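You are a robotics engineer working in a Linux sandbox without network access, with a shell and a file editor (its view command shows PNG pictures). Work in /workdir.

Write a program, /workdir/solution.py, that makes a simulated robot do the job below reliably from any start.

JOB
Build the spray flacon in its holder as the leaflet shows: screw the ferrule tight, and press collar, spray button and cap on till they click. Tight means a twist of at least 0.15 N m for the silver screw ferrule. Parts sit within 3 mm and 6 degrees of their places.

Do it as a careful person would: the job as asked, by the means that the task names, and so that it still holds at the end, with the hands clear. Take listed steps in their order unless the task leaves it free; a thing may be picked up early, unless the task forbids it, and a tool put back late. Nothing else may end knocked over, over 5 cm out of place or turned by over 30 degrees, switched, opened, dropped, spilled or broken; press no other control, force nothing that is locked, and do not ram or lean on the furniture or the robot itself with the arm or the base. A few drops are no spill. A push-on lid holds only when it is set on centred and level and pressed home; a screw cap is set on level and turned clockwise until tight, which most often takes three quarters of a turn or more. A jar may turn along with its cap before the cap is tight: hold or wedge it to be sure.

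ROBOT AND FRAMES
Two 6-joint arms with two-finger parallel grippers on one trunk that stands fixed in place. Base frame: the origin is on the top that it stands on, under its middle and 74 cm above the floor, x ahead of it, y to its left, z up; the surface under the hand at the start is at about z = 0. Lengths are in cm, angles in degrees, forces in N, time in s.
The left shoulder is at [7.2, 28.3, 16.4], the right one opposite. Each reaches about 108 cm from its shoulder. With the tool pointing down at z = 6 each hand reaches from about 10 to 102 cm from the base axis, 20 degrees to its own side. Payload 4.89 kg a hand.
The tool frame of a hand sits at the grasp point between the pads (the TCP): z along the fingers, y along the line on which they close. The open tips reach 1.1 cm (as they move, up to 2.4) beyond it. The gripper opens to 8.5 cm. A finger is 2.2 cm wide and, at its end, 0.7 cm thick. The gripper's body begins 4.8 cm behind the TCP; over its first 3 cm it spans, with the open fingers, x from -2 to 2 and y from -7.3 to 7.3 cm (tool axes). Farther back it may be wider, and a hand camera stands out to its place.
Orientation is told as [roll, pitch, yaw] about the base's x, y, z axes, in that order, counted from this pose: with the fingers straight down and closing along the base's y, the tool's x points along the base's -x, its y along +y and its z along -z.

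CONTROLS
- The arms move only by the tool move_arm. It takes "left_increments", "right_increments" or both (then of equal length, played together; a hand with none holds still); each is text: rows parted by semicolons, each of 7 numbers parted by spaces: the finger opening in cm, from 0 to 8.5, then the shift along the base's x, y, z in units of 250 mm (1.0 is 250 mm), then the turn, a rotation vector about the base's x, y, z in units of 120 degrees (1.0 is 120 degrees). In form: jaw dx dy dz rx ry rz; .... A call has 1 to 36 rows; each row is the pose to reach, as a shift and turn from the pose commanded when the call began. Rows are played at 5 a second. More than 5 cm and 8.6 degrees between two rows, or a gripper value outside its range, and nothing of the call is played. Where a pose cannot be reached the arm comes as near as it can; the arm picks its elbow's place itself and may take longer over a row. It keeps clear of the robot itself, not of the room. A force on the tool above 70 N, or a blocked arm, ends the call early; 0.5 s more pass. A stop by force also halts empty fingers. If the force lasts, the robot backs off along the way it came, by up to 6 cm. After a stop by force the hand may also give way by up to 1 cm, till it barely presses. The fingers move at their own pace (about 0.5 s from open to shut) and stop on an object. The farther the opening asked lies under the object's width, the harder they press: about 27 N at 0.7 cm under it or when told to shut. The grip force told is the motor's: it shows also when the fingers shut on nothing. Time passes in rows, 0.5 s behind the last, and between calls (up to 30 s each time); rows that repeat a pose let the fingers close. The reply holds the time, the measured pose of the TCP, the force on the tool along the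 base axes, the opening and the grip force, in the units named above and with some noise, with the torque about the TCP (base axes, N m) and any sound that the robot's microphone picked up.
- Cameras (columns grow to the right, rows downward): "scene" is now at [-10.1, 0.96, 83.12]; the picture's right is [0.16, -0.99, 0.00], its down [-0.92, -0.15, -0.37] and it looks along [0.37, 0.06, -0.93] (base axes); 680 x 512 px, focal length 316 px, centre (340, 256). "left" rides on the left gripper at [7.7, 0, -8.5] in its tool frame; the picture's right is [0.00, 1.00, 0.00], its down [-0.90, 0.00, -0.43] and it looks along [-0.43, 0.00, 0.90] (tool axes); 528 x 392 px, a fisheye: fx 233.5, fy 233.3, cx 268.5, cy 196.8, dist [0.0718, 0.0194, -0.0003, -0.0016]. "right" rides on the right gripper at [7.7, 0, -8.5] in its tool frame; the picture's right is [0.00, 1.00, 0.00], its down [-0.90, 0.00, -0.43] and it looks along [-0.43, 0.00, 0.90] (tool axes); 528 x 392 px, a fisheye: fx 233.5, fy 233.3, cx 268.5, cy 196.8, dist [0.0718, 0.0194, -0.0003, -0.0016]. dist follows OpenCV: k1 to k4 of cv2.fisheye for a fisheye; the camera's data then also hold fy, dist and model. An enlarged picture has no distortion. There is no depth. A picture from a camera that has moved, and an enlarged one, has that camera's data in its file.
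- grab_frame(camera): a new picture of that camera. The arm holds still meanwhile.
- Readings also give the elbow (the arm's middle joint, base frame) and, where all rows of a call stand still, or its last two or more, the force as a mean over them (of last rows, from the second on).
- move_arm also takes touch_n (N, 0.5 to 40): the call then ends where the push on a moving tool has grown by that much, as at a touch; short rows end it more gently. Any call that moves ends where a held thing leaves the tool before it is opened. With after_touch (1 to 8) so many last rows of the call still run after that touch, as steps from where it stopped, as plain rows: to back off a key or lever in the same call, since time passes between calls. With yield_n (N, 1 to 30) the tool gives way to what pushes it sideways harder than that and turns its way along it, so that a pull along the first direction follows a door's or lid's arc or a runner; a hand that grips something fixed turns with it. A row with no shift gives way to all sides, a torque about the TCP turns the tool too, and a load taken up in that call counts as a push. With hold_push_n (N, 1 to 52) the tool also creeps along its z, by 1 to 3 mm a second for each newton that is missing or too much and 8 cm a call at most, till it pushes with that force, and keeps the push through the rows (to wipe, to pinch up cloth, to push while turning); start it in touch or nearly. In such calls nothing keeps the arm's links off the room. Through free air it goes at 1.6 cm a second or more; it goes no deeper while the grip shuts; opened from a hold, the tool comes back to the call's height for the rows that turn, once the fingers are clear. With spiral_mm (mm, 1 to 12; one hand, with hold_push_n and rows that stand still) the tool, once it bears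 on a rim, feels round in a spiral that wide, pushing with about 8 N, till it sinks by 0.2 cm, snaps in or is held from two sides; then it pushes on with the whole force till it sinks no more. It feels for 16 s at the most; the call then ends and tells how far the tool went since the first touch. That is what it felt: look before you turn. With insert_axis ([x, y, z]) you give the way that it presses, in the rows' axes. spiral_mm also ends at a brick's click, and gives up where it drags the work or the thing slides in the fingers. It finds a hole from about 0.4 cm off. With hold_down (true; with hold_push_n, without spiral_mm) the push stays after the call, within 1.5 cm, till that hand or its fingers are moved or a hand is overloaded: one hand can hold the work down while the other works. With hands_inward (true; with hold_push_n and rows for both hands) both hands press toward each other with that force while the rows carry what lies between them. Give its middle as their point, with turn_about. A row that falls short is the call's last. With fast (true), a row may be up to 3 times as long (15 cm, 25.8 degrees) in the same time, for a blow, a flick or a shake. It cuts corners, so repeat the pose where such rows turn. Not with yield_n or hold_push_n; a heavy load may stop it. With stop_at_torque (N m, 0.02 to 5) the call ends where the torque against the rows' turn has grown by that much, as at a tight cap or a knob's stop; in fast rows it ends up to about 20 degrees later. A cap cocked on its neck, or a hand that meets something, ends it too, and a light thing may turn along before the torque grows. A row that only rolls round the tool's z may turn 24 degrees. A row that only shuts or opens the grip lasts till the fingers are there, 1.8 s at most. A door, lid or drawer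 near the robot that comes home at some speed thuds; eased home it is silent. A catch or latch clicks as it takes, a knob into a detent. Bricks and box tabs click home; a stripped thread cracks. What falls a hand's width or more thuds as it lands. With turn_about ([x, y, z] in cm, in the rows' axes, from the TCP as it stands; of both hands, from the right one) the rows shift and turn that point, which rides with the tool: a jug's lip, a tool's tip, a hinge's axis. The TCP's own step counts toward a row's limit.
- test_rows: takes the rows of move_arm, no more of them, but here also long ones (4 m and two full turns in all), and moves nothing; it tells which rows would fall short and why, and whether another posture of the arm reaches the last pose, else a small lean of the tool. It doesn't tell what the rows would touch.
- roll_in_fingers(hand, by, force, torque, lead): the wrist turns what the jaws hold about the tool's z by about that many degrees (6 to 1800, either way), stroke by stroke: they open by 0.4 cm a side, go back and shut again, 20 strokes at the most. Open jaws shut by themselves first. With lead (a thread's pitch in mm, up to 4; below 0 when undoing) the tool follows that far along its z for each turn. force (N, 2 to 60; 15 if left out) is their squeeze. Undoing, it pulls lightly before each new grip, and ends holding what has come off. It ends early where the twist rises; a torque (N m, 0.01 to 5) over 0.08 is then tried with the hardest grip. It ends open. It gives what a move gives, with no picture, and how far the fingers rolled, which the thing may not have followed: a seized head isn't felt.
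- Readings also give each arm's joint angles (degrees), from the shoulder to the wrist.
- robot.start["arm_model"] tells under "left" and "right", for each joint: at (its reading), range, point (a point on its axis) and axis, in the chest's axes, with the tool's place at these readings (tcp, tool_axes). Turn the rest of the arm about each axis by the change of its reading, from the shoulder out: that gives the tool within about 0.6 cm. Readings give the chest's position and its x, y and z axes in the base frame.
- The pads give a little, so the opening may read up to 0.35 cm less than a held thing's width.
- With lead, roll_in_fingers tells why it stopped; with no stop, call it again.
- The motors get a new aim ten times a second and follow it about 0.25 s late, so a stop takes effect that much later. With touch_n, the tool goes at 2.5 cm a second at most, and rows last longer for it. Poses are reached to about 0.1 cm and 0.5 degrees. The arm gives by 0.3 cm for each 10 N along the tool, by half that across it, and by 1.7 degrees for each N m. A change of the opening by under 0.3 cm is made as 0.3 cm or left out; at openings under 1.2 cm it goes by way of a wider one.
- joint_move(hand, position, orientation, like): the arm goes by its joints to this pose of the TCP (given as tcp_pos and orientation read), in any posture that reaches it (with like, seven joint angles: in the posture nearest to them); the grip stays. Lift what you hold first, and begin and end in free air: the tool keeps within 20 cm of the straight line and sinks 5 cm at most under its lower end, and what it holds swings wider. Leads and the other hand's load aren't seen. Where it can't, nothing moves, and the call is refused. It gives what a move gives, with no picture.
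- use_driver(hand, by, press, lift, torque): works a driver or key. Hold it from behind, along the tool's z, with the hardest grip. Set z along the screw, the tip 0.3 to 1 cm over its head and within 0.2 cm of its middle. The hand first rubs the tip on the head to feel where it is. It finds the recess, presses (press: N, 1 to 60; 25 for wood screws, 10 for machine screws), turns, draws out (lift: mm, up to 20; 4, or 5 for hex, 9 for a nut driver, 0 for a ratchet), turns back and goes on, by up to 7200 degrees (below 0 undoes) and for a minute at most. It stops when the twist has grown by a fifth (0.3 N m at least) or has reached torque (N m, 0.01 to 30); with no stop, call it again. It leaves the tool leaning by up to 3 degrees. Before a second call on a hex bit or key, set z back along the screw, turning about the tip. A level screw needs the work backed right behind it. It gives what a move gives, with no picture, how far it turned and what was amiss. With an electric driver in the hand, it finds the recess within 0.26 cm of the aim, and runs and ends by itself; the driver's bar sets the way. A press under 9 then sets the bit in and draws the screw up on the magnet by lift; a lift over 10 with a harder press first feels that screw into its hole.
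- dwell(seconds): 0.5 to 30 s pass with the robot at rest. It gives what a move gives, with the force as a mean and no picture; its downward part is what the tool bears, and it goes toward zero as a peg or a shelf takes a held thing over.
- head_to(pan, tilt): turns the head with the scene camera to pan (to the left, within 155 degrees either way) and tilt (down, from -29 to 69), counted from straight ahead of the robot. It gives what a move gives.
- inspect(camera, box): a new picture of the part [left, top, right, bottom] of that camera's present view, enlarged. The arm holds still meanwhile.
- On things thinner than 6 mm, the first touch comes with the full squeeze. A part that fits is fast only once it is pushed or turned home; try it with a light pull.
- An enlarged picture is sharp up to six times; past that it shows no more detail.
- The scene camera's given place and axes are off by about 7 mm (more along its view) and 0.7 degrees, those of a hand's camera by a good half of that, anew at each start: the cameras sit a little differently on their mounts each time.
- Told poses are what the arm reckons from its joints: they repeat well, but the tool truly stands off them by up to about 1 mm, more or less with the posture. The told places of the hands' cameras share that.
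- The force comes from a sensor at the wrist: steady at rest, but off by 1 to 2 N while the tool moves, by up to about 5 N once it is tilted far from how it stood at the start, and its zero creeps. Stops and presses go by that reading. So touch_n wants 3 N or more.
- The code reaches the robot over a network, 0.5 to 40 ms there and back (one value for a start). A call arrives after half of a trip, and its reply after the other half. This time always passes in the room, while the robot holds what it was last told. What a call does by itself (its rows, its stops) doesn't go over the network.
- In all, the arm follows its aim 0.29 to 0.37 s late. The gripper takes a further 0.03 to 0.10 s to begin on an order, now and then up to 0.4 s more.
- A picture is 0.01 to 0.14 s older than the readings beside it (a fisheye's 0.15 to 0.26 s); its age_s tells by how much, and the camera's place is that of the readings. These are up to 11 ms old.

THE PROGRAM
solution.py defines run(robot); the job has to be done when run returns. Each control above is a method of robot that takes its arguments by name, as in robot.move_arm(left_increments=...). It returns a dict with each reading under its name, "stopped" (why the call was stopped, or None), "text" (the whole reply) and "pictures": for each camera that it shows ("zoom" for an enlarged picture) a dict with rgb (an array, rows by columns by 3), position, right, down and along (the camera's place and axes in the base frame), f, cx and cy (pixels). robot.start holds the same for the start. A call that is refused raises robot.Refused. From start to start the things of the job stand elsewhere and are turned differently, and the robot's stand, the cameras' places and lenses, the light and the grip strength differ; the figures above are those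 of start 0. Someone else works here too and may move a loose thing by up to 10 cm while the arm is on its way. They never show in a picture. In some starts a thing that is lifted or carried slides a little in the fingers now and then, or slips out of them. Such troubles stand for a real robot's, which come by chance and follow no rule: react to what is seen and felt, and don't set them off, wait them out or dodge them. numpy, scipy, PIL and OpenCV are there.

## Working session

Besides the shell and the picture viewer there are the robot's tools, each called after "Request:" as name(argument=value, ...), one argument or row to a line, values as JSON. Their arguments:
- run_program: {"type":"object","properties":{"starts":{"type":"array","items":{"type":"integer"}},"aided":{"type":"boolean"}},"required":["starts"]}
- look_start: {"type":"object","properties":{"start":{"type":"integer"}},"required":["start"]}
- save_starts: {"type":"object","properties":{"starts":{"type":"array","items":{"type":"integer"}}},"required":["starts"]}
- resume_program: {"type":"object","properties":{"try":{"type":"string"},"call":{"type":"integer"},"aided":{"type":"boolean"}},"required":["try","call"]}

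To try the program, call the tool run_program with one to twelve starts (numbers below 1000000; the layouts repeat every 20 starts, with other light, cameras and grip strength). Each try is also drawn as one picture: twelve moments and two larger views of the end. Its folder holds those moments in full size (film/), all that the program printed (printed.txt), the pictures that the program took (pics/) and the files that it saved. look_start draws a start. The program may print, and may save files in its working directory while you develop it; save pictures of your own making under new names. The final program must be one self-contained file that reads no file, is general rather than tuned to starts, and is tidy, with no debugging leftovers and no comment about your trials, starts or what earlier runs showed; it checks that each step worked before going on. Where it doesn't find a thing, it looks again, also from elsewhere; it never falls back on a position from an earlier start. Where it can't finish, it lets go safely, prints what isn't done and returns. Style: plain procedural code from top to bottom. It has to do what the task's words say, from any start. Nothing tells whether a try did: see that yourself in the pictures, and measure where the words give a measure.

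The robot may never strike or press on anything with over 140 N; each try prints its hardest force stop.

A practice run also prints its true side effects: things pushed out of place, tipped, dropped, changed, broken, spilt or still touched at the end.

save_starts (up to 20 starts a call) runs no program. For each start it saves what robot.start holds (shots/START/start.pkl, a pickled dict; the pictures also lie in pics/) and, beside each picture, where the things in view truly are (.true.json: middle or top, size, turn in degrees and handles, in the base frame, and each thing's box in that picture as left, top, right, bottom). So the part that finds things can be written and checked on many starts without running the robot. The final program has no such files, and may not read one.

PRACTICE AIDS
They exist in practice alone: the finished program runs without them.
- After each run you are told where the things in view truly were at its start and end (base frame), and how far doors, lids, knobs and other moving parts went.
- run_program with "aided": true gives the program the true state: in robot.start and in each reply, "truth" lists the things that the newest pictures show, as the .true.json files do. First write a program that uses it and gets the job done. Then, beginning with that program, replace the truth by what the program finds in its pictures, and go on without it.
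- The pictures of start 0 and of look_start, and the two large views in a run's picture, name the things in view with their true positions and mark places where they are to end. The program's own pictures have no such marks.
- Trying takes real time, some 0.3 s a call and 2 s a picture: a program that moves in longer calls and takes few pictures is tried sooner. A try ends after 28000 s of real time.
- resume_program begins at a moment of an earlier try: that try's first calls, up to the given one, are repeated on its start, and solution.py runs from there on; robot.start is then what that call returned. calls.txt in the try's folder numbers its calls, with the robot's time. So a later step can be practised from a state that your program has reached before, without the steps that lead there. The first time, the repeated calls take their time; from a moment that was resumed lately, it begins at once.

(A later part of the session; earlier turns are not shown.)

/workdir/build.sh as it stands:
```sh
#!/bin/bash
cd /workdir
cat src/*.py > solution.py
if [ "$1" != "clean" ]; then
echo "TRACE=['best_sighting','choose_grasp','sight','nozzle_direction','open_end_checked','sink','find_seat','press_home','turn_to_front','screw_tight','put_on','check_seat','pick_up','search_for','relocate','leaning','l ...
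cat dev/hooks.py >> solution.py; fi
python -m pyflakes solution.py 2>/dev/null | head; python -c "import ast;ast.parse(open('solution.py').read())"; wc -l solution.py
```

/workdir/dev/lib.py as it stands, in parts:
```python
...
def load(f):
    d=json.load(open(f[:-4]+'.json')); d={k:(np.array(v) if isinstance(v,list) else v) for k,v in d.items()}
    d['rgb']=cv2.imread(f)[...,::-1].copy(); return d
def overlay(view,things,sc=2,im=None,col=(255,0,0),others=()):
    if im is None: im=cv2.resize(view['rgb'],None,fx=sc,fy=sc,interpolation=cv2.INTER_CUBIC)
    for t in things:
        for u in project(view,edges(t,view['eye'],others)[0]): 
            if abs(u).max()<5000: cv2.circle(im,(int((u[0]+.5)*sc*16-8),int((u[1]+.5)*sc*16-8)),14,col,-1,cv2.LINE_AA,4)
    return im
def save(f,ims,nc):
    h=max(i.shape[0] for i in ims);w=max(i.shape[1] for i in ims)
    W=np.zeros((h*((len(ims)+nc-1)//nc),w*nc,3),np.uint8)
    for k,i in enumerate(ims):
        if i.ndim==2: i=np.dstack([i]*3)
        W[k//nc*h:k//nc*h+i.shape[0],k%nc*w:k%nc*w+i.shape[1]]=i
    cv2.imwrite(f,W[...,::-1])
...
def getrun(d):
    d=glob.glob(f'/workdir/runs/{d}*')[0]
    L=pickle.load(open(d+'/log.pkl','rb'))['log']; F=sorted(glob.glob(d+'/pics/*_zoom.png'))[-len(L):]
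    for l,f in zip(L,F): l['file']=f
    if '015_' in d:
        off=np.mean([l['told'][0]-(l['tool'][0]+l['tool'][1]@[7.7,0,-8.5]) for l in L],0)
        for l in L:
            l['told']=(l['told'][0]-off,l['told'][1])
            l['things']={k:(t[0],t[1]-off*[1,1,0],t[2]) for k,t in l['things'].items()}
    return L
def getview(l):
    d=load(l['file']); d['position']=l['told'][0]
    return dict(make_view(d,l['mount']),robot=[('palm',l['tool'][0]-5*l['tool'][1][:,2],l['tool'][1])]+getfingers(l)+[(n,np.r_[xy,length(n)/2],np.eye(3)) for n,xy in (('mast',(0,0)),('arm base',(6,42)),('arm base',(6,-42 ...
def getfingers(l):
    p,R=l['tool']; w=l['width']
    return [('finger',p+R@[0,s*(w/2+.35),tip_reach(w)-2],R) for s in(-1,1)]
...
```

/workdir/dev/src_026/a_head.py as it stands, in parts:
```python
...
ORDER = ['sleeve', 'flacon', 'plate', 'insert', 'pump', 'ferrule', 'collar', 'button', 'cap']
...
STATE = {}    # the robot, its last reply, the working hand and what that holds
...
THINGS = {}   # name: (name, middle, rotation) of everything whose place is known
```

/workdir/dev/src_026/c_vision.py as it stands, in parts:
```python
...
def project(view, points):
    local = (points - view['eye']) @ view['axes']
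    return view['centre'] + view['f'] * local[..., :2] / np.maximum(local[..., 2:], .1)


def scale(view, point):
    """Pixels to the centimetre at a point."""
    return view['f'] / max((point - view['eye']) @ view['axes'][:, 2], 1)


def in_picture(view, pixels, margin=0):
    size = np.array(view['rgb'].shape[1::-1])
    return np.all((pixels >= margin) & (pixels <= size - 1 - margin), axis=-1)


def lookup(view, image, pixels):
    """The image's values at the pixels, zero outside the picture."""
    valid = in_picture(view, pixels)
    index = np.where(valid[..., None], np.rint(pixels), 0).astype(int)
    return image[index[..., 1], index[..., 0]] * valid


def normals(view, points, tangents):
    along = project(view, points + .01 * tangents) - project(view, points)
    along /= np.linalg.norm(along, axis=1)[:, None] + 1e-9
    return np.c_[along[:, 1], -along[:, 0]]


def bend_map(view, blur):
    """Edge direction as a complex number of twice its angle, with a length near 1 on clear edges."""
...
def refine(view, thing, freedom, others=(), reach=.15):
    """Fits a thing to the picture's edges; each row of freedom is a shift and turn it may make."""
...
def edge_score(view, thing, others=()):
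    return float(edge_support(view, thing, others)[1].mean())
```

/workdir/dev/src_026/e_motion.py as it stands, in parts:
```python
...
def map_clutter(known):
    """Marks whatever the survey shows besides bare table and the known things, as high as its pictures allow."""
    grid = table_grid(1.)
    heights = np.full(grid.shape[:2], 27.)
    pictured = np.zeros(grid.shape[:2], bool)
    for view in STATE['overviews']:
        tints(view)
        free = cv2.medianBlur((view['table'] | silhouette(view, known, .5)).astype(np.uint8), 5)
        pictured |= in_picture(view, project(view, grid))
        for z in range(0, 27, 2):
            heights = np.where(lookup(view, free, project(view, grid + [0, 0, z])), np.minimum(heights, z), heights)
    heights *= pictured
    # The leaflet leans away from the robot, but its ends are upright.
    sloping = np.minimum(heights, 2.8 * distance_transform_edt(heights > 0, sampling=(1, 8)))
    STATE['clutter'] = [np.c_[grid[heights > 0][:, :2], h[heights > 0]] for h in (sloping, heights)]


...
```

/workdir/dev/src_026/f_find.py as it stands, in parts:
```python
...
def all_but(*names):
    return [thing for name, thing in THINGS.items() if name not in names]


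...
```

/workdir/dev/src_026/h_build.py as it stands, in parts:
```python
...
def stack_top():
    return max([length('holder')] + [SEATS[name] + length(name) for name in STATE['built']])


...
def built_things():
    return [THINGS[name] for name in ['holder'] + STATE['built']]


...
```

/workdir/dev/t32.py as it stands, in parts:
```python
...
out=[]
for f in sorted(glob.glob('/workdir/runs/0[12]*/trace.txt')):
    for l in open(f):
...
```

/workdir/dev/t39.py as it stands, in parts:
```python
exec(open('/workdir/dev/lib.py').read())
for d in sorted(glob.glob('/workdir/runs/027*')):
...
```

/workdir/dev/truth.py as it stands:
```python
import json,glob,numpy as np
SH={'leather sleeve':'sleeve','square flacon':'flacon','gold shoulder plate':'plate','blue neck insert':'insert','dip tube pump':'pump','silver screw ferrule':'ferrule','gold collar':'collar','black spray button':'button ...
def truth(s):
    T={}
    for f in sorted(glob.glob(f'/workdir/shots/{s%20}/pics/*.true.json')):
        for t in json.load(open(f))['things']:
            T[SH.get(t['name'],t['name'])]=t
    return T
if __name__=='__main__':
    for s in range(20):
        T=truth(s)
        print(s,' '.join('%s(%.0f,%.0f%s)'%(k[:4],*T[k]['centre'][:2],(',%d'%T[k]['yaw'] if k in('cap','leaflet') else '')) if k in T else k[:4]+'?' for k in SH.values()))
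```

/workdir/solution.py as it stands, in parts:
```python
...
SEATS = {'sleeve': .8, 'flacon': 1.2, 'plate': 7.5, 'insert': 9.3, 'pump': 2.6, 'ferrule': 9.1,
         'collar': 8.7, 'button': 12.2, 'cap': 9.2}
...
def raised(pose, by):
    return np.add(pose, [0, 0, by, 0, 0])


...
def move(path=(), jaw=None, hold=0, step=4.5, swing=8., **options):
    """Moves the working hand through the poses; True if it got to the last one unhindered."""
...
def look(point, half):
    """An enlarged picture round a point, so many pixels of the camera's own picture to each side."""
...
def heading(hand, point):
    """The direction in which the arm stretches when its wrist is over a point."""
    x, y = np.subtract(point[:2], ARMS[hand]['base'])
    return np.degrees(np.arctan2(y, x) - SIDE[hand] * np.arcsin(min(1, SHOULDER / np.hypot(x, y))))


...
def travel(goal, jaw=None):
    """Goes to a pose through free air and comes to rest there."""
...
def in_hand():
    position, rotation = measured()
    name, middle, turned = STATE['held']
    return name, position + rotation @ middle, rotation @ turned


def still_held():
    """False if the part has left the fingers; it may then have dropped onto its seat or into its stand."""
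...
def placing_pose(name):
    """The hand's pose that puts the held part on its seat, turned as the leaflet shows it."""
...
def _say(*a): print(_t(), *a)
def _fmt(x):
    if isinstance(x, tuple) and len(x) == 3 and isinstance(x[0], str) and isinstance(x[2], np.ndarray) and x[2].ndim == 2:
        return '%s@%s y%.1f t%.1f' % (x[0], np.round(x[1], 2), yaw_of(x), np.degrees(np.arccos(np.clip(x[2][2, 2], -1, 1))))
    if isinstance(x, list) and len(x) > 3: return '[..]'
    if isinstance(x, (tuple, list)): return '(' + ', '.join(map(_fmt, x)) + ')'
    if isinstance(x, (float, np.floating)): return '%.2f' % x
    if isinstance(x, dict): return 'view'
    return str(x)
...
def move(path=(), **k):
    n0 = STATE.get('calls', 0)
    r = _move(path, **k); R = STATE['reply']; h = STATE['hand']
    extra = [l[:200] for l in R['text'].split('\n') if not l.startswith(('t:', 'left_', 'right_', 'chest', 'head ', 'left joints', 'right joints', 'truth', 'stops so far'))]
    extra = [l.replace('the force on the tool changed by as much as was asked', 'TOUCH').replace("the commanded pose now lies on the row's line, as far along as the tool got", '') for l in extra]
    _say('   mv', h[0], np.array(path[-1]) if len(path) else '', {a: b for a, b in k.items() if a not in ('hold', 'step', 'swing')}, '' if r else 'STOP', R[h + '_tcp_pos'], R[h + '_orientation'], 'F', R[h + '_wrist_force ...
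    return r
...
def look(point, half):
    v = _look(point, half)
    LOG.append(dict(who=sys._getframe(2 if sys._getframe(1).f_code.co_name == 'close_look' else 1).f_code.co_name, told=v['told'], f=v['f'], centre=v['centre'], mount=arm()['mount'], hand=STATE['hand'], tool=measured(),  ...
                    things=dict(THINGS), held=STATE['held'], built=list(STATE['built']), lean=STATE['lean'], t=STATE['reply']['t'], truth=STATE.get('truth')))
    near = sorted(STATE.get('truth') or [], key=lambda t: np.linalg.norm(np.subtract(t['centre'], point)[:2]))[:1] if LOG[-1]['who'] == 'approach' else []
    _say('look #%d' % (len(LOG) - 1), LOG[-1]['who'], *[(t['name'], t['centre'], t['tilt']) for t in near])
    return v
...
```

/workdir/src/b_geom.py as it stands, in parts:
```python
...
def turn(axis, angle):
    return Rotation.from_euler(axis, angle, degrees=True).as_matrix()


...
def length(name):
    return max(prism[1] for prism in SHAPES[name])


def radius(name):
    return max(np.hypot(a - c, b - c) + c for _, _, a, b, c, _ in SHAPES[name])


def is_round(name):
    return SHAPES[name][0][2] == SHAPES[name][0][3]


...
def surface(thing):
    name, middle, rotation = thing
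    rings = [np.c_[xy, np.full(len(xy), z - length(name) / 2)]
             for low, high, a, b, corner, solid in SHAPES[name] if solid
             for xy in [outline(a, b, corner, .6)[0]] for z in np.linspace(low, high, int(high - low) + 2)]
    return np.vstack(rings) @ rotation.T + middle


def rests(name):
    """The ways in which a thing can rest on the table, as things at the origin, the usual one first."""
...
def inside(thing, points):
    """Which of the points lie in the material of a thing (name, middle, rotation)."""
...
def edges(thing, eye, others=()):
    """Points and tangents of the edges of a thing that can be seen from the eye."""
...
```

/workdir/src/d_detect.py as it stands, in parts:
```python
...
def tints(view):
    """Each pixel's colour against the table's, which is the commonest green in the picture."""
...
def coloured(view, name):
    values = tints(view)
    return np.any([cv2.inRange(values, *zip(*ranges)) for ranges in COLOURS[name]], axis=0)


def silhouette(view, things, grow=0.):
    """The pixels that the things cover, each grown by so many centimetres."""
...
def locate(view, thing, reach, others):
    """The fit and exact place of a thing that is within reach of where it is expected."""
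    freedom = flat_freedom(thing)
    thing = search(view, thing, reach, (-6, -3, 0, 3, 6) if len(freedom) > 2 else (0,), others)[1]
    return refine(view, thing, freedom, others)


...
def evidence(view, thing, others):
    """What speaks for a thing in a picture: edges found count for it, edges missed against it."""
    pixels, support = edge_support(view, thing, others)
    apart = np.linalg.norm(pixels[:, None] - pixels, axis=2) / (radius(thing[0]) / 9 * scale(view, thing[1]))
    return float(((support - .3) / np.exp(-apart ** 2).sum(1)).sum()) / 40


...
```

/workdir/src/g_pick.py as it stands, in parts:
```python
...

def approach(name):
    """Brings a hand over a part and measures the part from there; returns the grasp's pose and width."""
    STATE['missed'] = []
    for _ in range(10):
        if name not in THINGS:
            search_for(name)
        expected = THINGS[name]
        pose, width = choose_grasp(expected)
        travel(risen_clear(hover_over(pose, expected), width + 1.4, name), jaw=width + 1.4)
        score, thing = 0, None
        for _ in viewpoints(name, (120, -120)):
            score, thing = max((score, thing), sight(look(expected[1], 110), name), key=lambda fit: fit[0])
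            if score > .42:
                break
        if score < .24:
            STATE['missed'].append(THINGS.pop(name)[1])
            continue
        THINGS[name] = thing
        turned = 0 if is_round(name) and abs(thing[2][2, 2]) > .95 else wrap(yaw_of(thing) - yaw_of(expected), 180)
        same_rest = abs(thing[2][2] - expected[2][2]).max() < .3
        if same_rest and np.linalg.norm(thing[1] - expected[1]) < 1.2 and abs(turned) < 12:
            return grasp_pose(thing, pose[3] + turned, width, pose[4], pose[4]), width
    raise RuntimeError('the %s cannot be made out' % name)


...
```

View /workdir/pics/show.png

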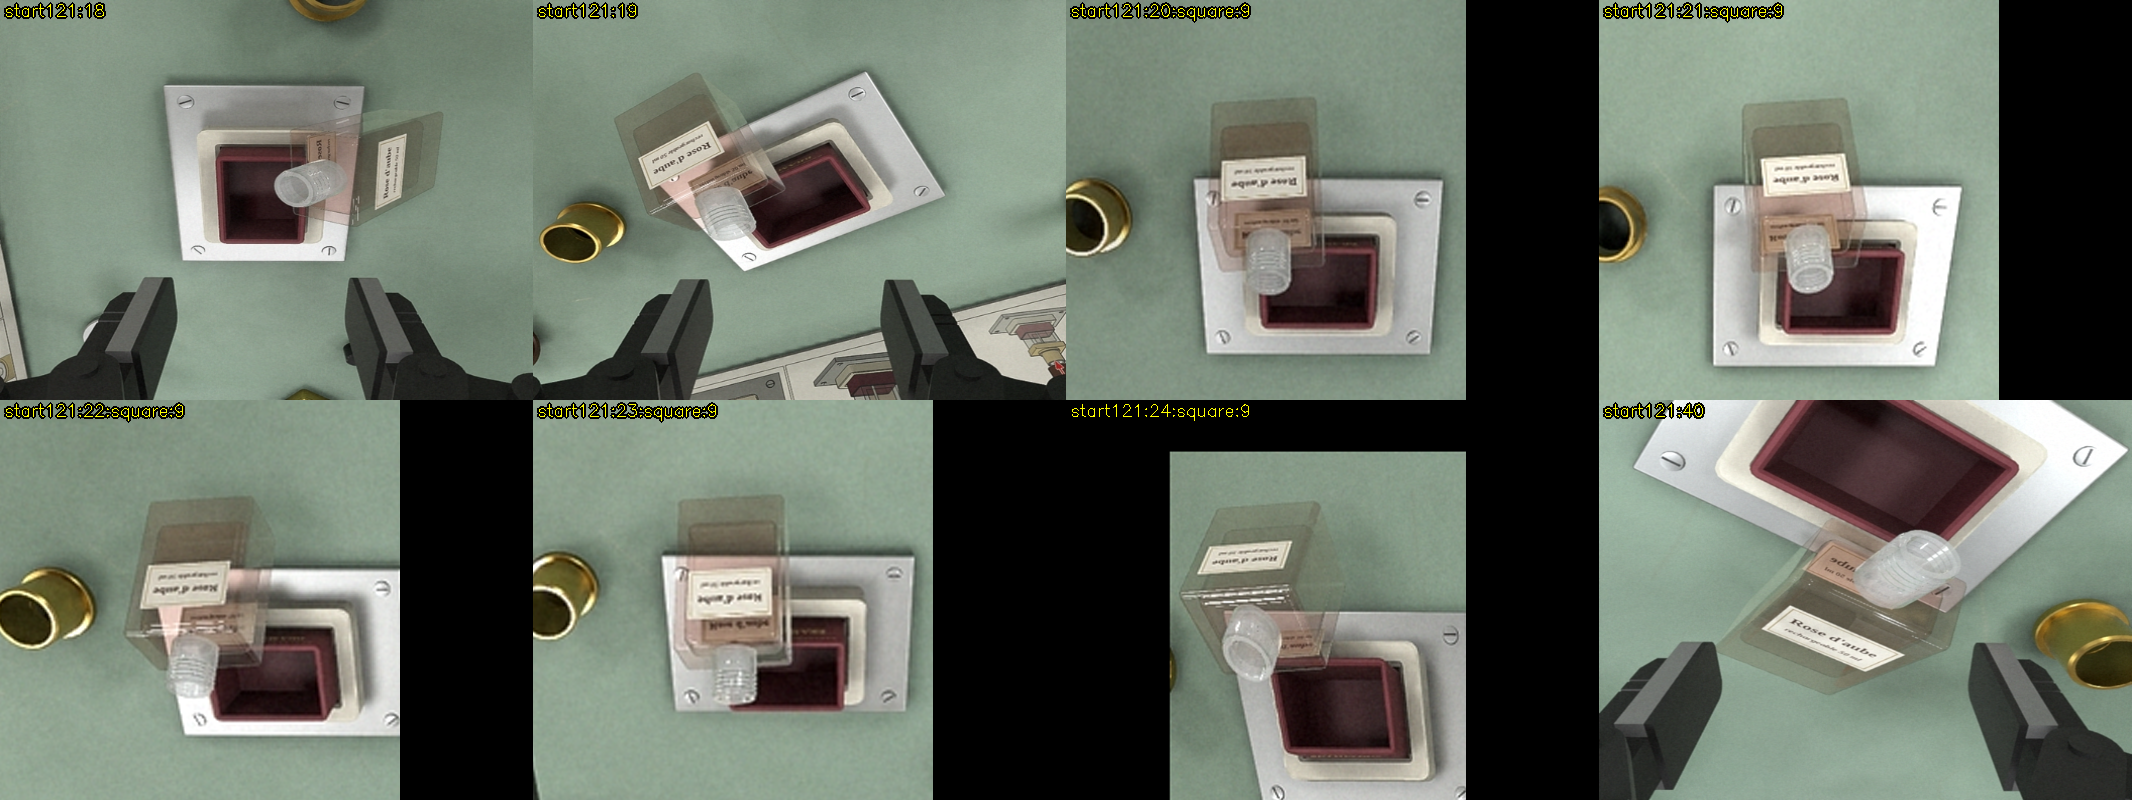

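```bash
cd /workdir && cat > dev/t41.py <<'E'
exec(open('/workdir/dev/lib.py').read())
NM={'sleeve':'sleeve','flacon':'square flacon','plate':'plate','insert':'insert','pump':'pump','ferrule':'ferrule','collar':'collar','button':'button','cap':'walnut'}
for d in sorted(glob.glob('/workdir/runs/0[12]*')):
    try: L=pickle.load(open(d+'/log.pkl','rb'))['log']
    except Exception: continue
    seen={}
    for i,l in enumerate(L):
        if l.get('who') not in('overviews','approach') or not l.get('truth') or 'holder' not in l['things'] or len(l['built'])>8 or l['held']: continue
        n=ORDER[len(l['built'])]
        for t in l['truth']:
            if NM[n] in t['name']:
                dd=np.linalg.norm(np.subtract(t['centre'],l['things']['holder'][1])[:2])
                ok=any(abs(t['tilt']-np.degrees(np.arccos(r[2][2,2])))<5 and abs(t['centre'][2]-r[1][2])<.4 for r in rests(n))
                if not ok and dd<12 and not(n=='pump' and t['tilt']<10): seen.setdefault((n,tuple(t['centre']),t['yaw'],t['tilt'],round(dd,1)),[]).append(i)
    for k,v in seen.items(): print(d.split('/')[-1],k,v[:12])
E
python dev/t41.py
```

```text
020_start51 ('plate', (31.9, 7.3, 1.6), 13.0, 160, np.float64(8.4)) [22, 23, 24, 25, 26, 27, 28, 29, 30, 31]
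022_start54 ('plate', (27.7, 3.2, 1.8), -20.0, 28, np.float64(10.8)) [23, 24, 25, 26, 27]
022_start56 ('flacon', (38.0, -12.1, 6.6), 90.0, 56, np.float64(1.2)) [18, 19, 20, 21, 22, 23, 24, 25, 26, 27, 28, 29]
022_start56 ('flacon', (38.0, -12.1, 6.6), 90.0, 56, np.float64(1.4)) [30, 31, 32, 33, 34, 35, 36, 37, 38, 39, 40, 41]
023_start58 ('collar', (38.1, 1.5, 10.4), 134.0, 0, np.float64(0.1)) [40]
025_start69 ('insert', (23.0, -8.5, 10.0), -74.0, 0, np.float64(0.1)) [26]
025_start71 ('ferrule', (38.0, 1.5, 10.9), 81.0, 0, np.float64(0.1)) [46]
025_start76 ('button', (42.3, -14.1, 1.5), 5.0, 0, np.float64(4.4)) [65, 66, 67, 68, 69, 70, 71, 72, 73, 74, 75, 76]
025_start76 ('button', (42.3, -14.1, 1.5), 5.0, 0, np.float64(4.3)) [78, 79, 80, 81, 82, 83, 84, 85, 86, 87, 88, 89]
026_start69 ('insert', (23.0, -8.5, 10.0), -70.0, 0, np.float64(0.0)) [26]
026_start71 ('ferrule', (38.0, 1.5, 10.9), 74.0, 0, np.float64(0.1)) [39]
026_start75 ('flacon', (42.1, 1.1, 2.0), -172.0, 97, np.float64(10.5)) [18, 19, 20]
026_start80 ('sleeve', (32.7, 7.8, 4.2), -112.0, 0, np.float64(1.3)) [14, 15, 16, 17, 18, 19, 20, 21, 22, 23, 24, 25]
027_start117 ('button', (28.0, -3.6, 13.0), -93.0, 0, np.float64(0.1)) [53]
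027_start119 ('button', (28.0, 6.5, 13.0), -91.0, 0, np.float64(0.0)) [53]
028_start121 ('flacon', (29.0, 4.2, 4.4), -87.0, 40, np.float64(4.6)) [18, 19, 20, 21, 22, 23, 24, 25, 26, 27, 28, 29]
028_start121 ('flacon', (27.8, 4.3, 3.6), -90.0, 60, np.float64(5.7)) [39, 40, 41, 42, 43, 44, 45, 46, 47, 48, 49, 50]
```

```bash
cd /workdir && cat > dev/askew.py <<'E'
def propped_poses(name, step=.5):
    """For rotations all round: the middles at which a part, let down from above, bears on the holder or its load."""
    hub = THINGS['holder'][1] * [1, 1, 0]
    cells = hub + np.stack(np.mgrid[-20:20:.25, -20:20:.25, :stack_top():.2], -1)
    relief = (np.any([inside(thing, cells) for thing in built_things()], axis=0) * cells[..., 2]).max(2)
    reach = 6 + length(name) / 2
    shifts = np.stack(np.mgrid[-reach:reach:step, -reach:reach:step], -1).reshape(-1, 2)
    for k in range(150):
        for roll in [0] if is_round(name) else range(0, 180, 18):
            rotation = turn('ZYZ', [137.5 * k, np.degrees(np.arccos(1 - k / 74.5)), roll - 137.5 * k])
            points = surface((name, np.zeros(3), rotation))
            index = np.rint((shifts[:, None] + points[:, :2] + 20) * 4).astype(int)
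            under = relief[index[..., 0], index[..., 1]]
            middles = hub + np.c_[shifts, (under - points[:, 2]).max(1)]
            yield rotation, middles[under.any(1)], points

def likeliest_pose(views, name, top=30, dbg=None):
    others = all_but(name)
    for view in views:
        tints(view)
        known = np.zeros(view['table'].shape, np.uint8)
        for thing in others:
            for u in project(view, edges(thing, view['eye'], others)[0]):
                cv2.circle(known, tuple(np.clip(u, -99, 999).astype(int)), 3, 1, -1)
        view['field'] = bend_map(view, .25 * scale(view, THINGS['holder'][1]))
        view['own'] = 1. * (coloured(view, name) > 0) * ~silhouette(view, others, .2) - view['table'] * (coloured(view, name) == 0)
    rough = []
    for rotation, middles, points in propped_poses(name):
        pts = points[::max(1, len(points) // 40)] * .85
        fill = np.mean([lookup(view, view['own'], project(view, middles[:, None] + pts)).mean(1) for view in views], axis=0)
        keep = np.argsort(-fill)[:60]
        rough.append((fill[keep[0]], rotation, middles[keep], fill[keep]))
    return rough
E
cat > dev/t42.py <<'E'
exec(open('/workdir/dev/lib.py').read()); exec(open('/workdir/dev/askew.py').read())
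CASES=[('028_start121','flacon',[20,21,22,24]),('028_start121','flacon',[41,42,43,44]),('022_start56','flacon',[20,21,22,23]),('026_start80','sleeve',[16,17,18,19]),('022_start54','plate',[23,24,25,26]),('020_start51','plate',[24,25,26,27])]
def setup(run,name,idx):
    L=getrun(run); l=L[idx[0]]; THINGS.clear(); THINGS.update(l['things']); THINGS.pop(name,None)
    STATE.update(built=l['built'],lean=l['lean'],upset=True)
    return [getview(L[i]) for i in idx],[t for t in l['truth'] if name in t['name'] and 'leaf' not in t['name']][0]
if __name__=='__main__' and len(sys.argv)==1:
    ims=[]
    for run,name,idx in CASES:
        views,tr=setup(run,name,idx)
        for v in views:
            tints(v); c=project(v,np.array(tr['centre'])); k=100/9/scale(v,np.array(tr['centre']))
            M=np.float32([[k,0,100-c[0]*k],[0,k,100-c[1]*k]])
            own=np.dstack([coloured(v,name)*255,v['table']*160,silhouette(v,all_but(name),.2)*200]).astype(np.uint8)
            ims+=[cv2.warpAffine(v['rgb'],M,(200,200)),cv2.warpAffine(own,M,(200,200))]
    save('/workdir/pics/show.png',ims,8)
E
python dev/t42.py
```

```text
(no output)
```

View /workdir/pics/show.png

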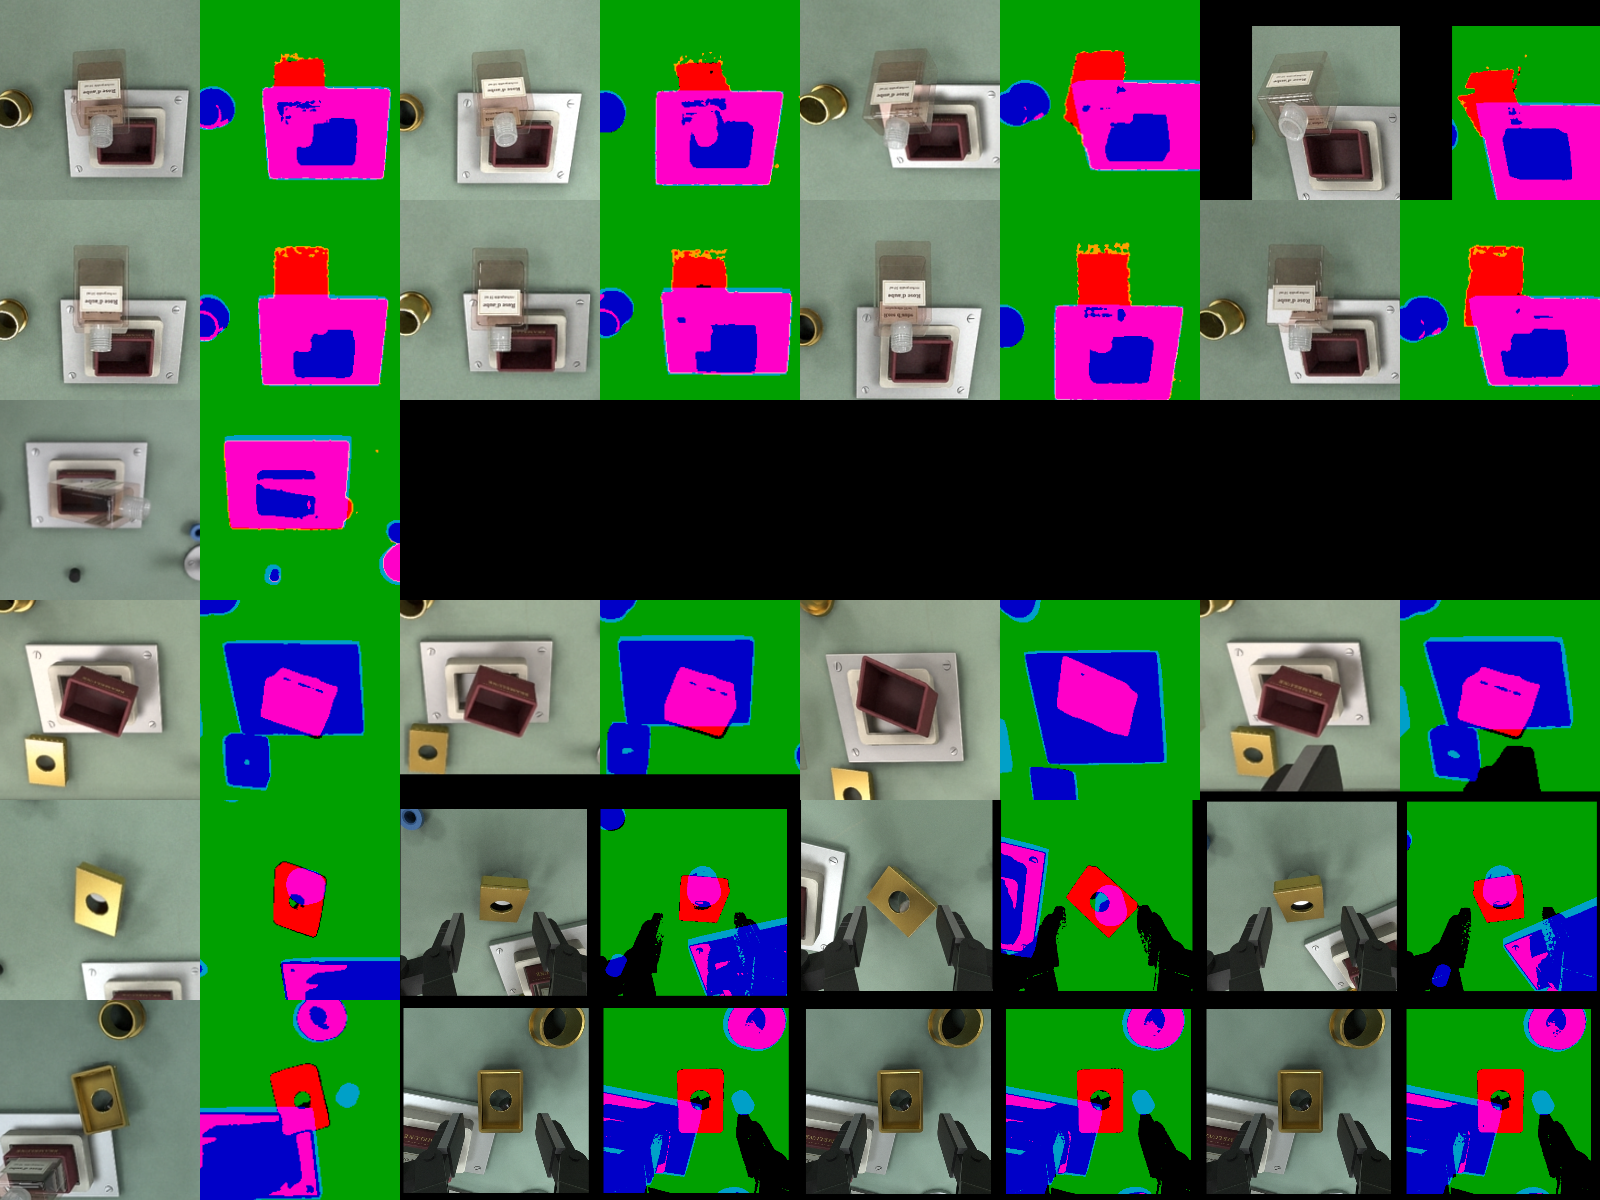

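```bash
cd /workdir && cat > dev/askew.py <<'E'
def borne_poses(name, point, reach):
    """For rotations all round: the middles near a point at which a part, let down from above, is first borne."""
    cells = np.stack(np.mgrid[-20:20:.25, -20:20:.25, :stack_top():.2], -1) + point * [1, 1, 0]
    near = [thing for thing in all_but(name) if np.linalg.norm(thing[1] - point) < 20]
    relief = (np.any([inside(thing, cells) for thing in near], axis=0) * cells[..., 2]).max(2)
    shifts = np.stack(np.mgrid[-reach:reach:.5, -reach:reach:.5], -1).reshape(-1, 2)
    shifts = shifts[np.hypot(*shifts.T) < reach]
    own = surface((name, np.zeros(3), np.eye(3)))
    for k in range(150):
        for roll in [0] if is_round(name) else range(0, 180, 18):
            rotation = turn('ZYZ', [137.5 * k, np.degrees(np.arccos(1 - k / 74.5)), roll - 137.5 * k])
            points = own @ rotation.T
            under = np.take(relief, np.add.outer(*(np.rint(xy * 4 + 40).astype(int) @ [160, 1] for xy in (shifts, points[:, :2]))))
            yield rotation, np.c_[shifts + point[:2], (under - points[:, 2]).max(1)]


def unexplained(view, others, blur):
    """The picture's edge directions without those of the known things."""
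    field = bend_map(view, blur).copy()
    for thing in others:
        points, tangents = edges(thing, view['eye'], others)
        if not len(points): continue
        reach = radius(thing[0]) / 12
        for a, b, n in zip(project(view, points - reach * tangents), project(view, points + reach * tangents), normals(view, points, tangents)):
            pass
    return field


def likeliest_pose(views, name, point, reach, top=30, blur=.25, truth=None):
    others = all_but(name)
    t0=time.time()
    fields=[]
    for view in views:
        tints(view)
        view['own'] = ~view['table'] & (coloured(view, name) > 0 if name != 'flacon' else True) | silhouette(view, view['robot'])
        fields.append(bend_map(view, blur * scale(view, point)).astype(np.complex64))
    rough = []
    own = surface((name, np.zeros(3), np.eye(3))); own = .8 * own[np.linspace(0, len(own) - 1, 25).astype(int)]
    cands=[]
    for rotation, middles in borne_poses(name, point, reach):
        fill = np.mean([lookup(view, view['own'], project(view, middles[:, None] + own @ rotation.T)).mean(1) for view in views], axis=0)
        cands.append((rotation, middles, fill))
    best=max(c[2].max() for c in cands)
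    t1=time.time(); n=0
    for rotation, middles, fill in cands:
        keep = fill > .75*best
        if not keep.any(): continue
        middles, fill = middles[keep], fill[keep]; n+=len(middles)
        score = 0
        for view, field in zip(views, fields):
            middle = middles.mean(0)
            points, tangents = edges((name, middle, rotation), view['eye'])
            direction = (normals(view, points, tangents) @ [1, -1j]) ** 2
            score = score + (lookup(view, field, project(view, points[::2] - middle + middles[:, None])) * direction[::2]).real.mean(1)
        score = score / len(views)
        rough.append((score.max(), (name, middles[score.argmax()], rotation)))
    rough.sort(key=lambda f: -f[0])
    t2=time.time()
    fits=[]
    for rank,(s, thing) in enumerate(rough[:top]):
        for span in (.6, .35, .15):
            for view in views:
                thing = refine(view, thing, np.diag([.5, .5, .5, 8, 8, 8]), others+view['robot'], span)[1]
        fits.append((np.mean([evidence(view, thing, others+view['robot']) for view in views]), np.mean([edge_score(view, thing, others+view['robot']) for view in views]), s, rank, thing))
    print('times',t1-t0,t2-t1,time.time()-t2,n,'fill',best)
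    return sorted(fits,key=lambda f:-f[0]), rough
E
cat > dev/t43.py <<'E'
sys_argv=__import__('sys').argv
exec(open('/workdir/dev/t42.py').read().split("if __name__")[0])
def fmt(t): return '%s tilt %.0f yaw %.0f'%(t[1].round(1),np.degrees(np.arccos(t[2][2,2])),np.degrees(np.arctan2(t[2][1,0],t[2][0,0])))
def job(c):
    run,name,idx=c
    views,tr=setup(run,name,idx); views=[v for v in views if in_picture(v,project(v,np.array(tr['centre'])),20)][:3]
    fits,rough=likeliest_pose(views,name,THINGS['holder'][1],12 if name=='plate' else 10)
    out='%s %s %s\n'%(run,name,(tr['centre'],tr['tilt'],tr['yaw']))
    for f in fits[:3]: out+='   ev %.2f edge %.2f rough %.2f rank %d %s\n'%(*f[:4],fmt(f[4]))
    out+='   near truth ranks: %s'%[i for i,(s,t) in enumerate(rough) if np.linalg.norm(t[1]-tr['centre'])<1 and abs(np.degrees(np.arccos(t[2][2,2]))-tr['tilt'])<12][:5]
    ims=[]
    for v in views:
        im=overlay(v,[fits[0][4]],2,others=all_but(name)); c=project(v,np.array(tr['centre']))*2; k=133/9/scale(v,np.array(tr['centre']))/2
        ims.append(cv2.warpAffine(im,np.float32([[k,0,133-c[0]*k],[0,k,133-c[1]*k]]),(266,266)))
    return out,(ims*3)[:3]
from multiprocessing import Pool
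R=Pool(3).map(job,CASES)
for o,_ in R: print(o)
save('/workdir/pics/show.png',sum([r[1] for r in R],[]),6)
E
nproc; OMP_NUM_THREADS=1 OPENBLAS_NUM_THREADS=1 python dev/t43.py
```

```text
2
times 24.144258975982666 13.319544076919556 20.514798402786255 213496 fill 1.0
times 26.98509931564331 7.27506947517395 15.831963300704956 15754 fill 1.0
times 22.675953149795532 12.567960023880005 20.574080228805542 215931 fill 1.0
times 23.183534622192383 2.8208794593811035 15.609378814697266 2386 fill 1.0
times 12.5808744430542 4.421774864196777 7.6236045360565186 205634 fill 1.0
times 19.481173276901245 6.300458908081055 17.671343326568604 30137 fill 1.0
028_start121 flacon ([29.0, 4.2, 4.4], 40, -87.0)
   ev 0.13 edge 0.51 rough 0.47 rank 0 [33.   6.8  1.2] tilt 75 yaw 84
   ev 0.12 edge 0.53 rough 0.47 rank 1 [33.1  6.3  1.1] tilt 75 yaw 70
   ev 0.10 edge 0.56 rough 0.38 rank 25 [32.9  3.9 -0.3] tilt 95 yaw 108
   near truth ranks: [565, 578, 584, 620, 661]
028_start121 flacon ([27.8, 4.3, 3.6], 60, -90.0)
   ev 0.09 edge 0.36 rough 0.45 rank 12 [31.2  7.   5.1] tilt 85 yaw 5
   ev 0.08 edge 0.36 rough 0.46 rank 9 [31.2  6.5  5.6] tilt 73 yaw 162
   ev 0.05 edge 0.37 rough 0.43 rank 13 [30.9  7.   5.4] tilt 86 yaw 5
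   near truth ranks: [229, 328, 827, 852, 1211]
022_start56 flacon ([38.0, -12.1, 6.6], 56, 90.0)
   ev 0.43 edge 0.62 rough 0.56 rank 21 [ 36.2 -11.5   7.9] tilt 155 yaw -85
   ev 0.42 edge 0.63 rough 0.59 rank 7 [ 37.3 -13.8   7. ] tilt 100 yaw -4
   ev 0.42 edge 0.61 rough 0.57 rank 16 [ 35.  -14.9   9. ] tilt 155 yaw -94
   near truth ranks: [398, 453, 526, 605, 779]
026_start80 sleeve ([32.7, 7.8, 4.2], 0, -112.0)
   ev 0.50 edge 0.64 rough 0.62 rank 8 [32.9  7.9  4.6] tilt 4 yaw 68
   ev 0.49 edge 0.63 rough 0.66 rank 2 [32.8  7.9  4.6] tilt 2 yaw 68
   ev 0.49 edge 0.63 rough 0.62 rank 9 [32.9  7.9  4.6] tilt 4 yaw 68
   near truth ranks: [2, 8, 51, 65, 108]
022_start54 plate ([27.7, 3.2, 1.8], 28, -20.0)
   ev 0.01 edge 0.32 rough 0.49 rank 25 [27.7  3.2  2.4] tilt 150 yaw -19
   ev -0.02 edge 0.22 rough 0.48 rank 28 [32.2  3.5  8.8] tilt 80 yaw 83
   ev -0.04 edge 0.32 rough 0.48 rank 27 [27.5  3.3  1.2] tilt 19 yaw 159
   near truth ranks: [0, 1, 3, 8, 9]
020_start51 plate ([31.9, 7.3, 1.6], 160, 13.0)
   ev 0.54 edge 0.78 rough 0.58 rank 28 [31.7  7.3  2. ] tilt 159 yaw -167
   ev 0.53 edge 0.78 rough 0.71 rank 4 [31.7  7.3  2. ] tilt 159 yaw 13
   ev 0.53 edge 0.78 rough 0.66 rank 12 [31.7  7.3  2. ] tilt 158 yaw -167
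   near truth ranks: [3, 5, 7, 9, 13]/workdir/dev/t43.py:10: RuntimeWarning: invalid value encountered in arccos
  out+='   near truth ranks: %s'%[i for i,(s,t) in enumerate(rough) if np.linalg.norm(t[1]-tr['centre'])<1 and abs(np.degrees(np.arccos(t[2][2,2]))-tr['tilt'])<12][:5]
/workdir/dev/t43.py:10: RuntimeWarning: invalid value encountered in arccos
  out+='   near truth ranks: %s'%[i for i,(s,t) in enumerate(rough) if np.linalg.norm(t[1]-tr['centre'])<1 and abs(np.degrees(np.arccos(t[2][2,2]))-tr['tilt'])<12][:5]
```

```bash
cd /workdir && cat > dev/t44.py <<'E'
exec(open('/workdir/dev/lib.py').read())
ims=[]
for d in sorted(glob.glob('/workdir/runs/02[2-6]*')):
    try: L=getrun(d.split('/')[-1])
    except Exception: continue
    for i,l in enumerate(L):
        t=l['things'].get('flacon')
        if l['who']=='approach' and len(l['built'])==1 and t and abs(t[2][2,1])>.99 and len(ims)<3 and np.linalg.norm(t[1][:2]-l['tool'][0][:2])<3:
            v=getview(l); s,t=locate(v,t,.8,getfingers(l))
            if s<.5: continue
            x,z=np.meshgrid(np.arange(-3,3,.02),np.arange(9.5,-.5,-.02))
            P=np.dstack([x,0*x+1.6*np.sign(t[2][2,1]),z-4.5])@t[2].T+t[1]
            q=project(v,P).astype(np.float32); im=cv2.remap(v['rgb'],q[...,0],q[...,1],cv2.INTER_CUBIC)
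            for k in range(10): cv2.line(im,(0,int((9.5-k)/.02)),(20,int((9.5-k)/.02)),(255,0,0),1)
            for k in range(-2,3): cv2.line(im,(int((3+k)/.02),480),(int((3+k)/.02),500),(255,0,0),1)
            ims.append(im); print(d,i,s); break
save('/workdir/pics/show.png',ims,3)
E
python dev/t44.py
```

```text
Traceback (most recent call last):
  File "/workdir/dev/t44.py", line 17, in <module>
    save('/workdir/pics/show.png',ims,3)
    ~~~~^^^^^^^^^^^^^^^^^^^^^^^^^^^^^^^^
  File "<string>", line 16, in save
ValueError: max() iterable argument is empty
```

View /workdir/pics/show.png

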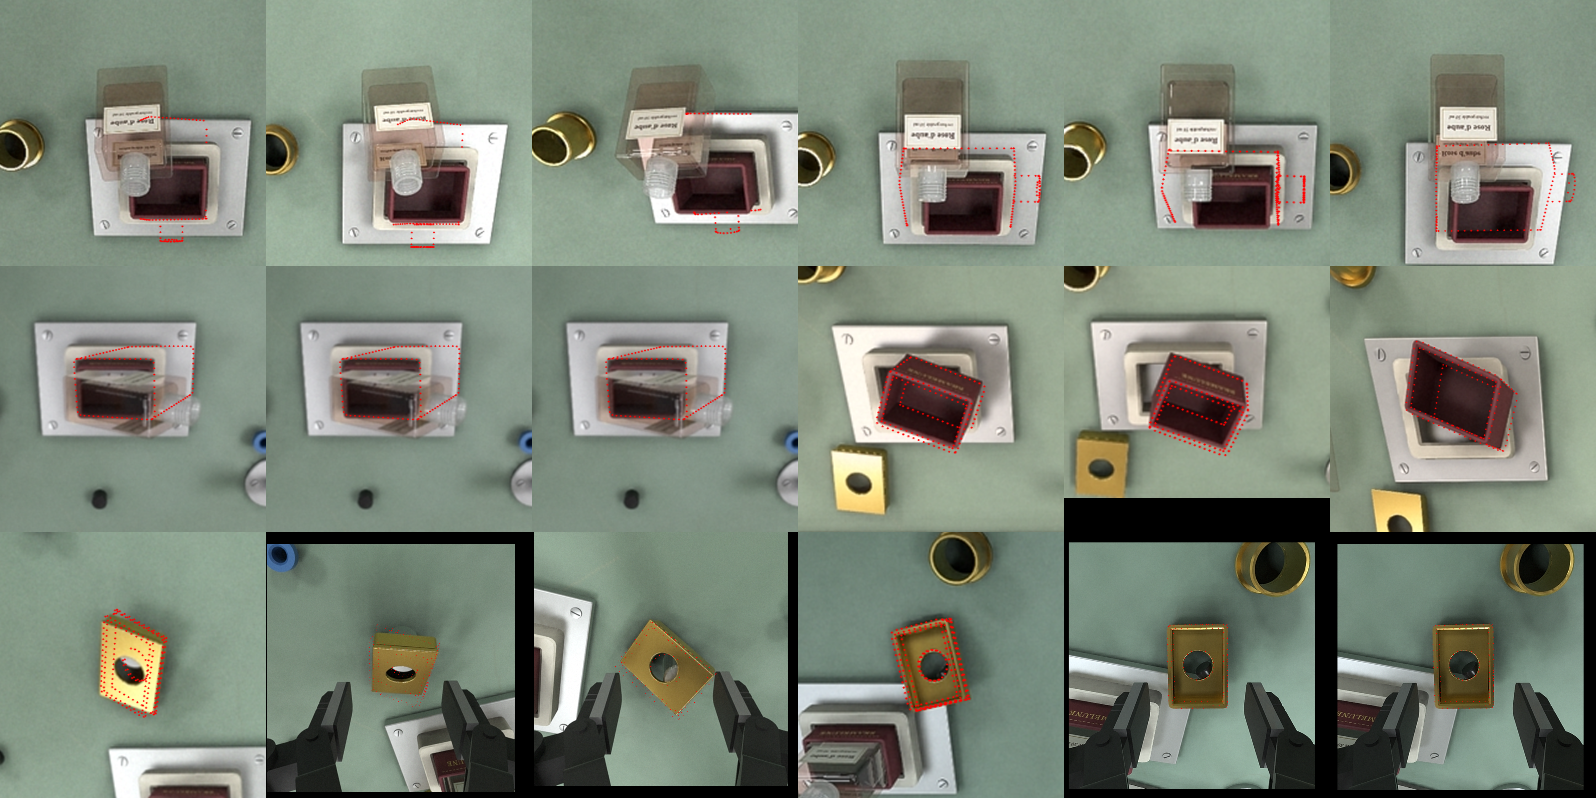

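```bash
cd /workdir && cat > dev/drop3.py <<'E'

# ================= DATA COLLECTION (dev) =================
_put_on0 = put_on
class Done(RuntimeError): pass
def collect(): return look(THINGS['holder'][1] + [0, 0, 2], 110)
def put_on(name):
    rng = np.random.default_rng(int(STATE['robot'].start['pictures']['left']['rgb'].sum()) % 100000 + SEED)
    which = rng.choice(WHICH)
    if name != which: return _put_on0(name)
    a, r = rng.uniform(0, 2 * np.pi), rng.uniform(*RANGE[name])
    goal = raised(placing_pose(name), stack_top() - SEATS[name] + 1.5) + [r * np.cos(a), r * np.sin(a), 0, rng.uniform(-25, 25), 0]
    travel(goal); _say('DROP', _fmt(in_hand())); STATE['drops'] = [name]
    move(jaw=STATE['width'] + 1.5, hold=4); move(jaw=0, hold=2); still_held()
    if not ONLY_LOOK: WHICH[:] = ['none']; return False
    point = np.r_[THINGS['holder'][1][:2], stack_top() + 13]
    for yaw in (-120, 0, 120):
        travel([*point, heading(STATE['hand'], point) + yaw, 0], 8.5); collect()
    raise Done('collected')
RANGE = {'sleeve': (.8, 6), 'flacon': (1.5, 6.5), 'plate': (.5, 5), 'pump': (1, 5), 'collar': (1, 4), 'ferrule': (1, 4), 'cap': (1, 4)}
E
cat > nearbuild.sh <<'E'
#!/bin/bash
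cd /workdir; ./build.sh; echo "WHICH='$1'.split(); SEED=${2:-0}; ONLY_LOOK=${3:-0}" >> solution.py; cat dev/drop3.py >> solution.py
E
chmod +x nearbuild.sh; ./nearbuild.sh "flacon flacon flacon flacon flacon sleeve plate" 0 1
```

```text
1627 solution.py
```

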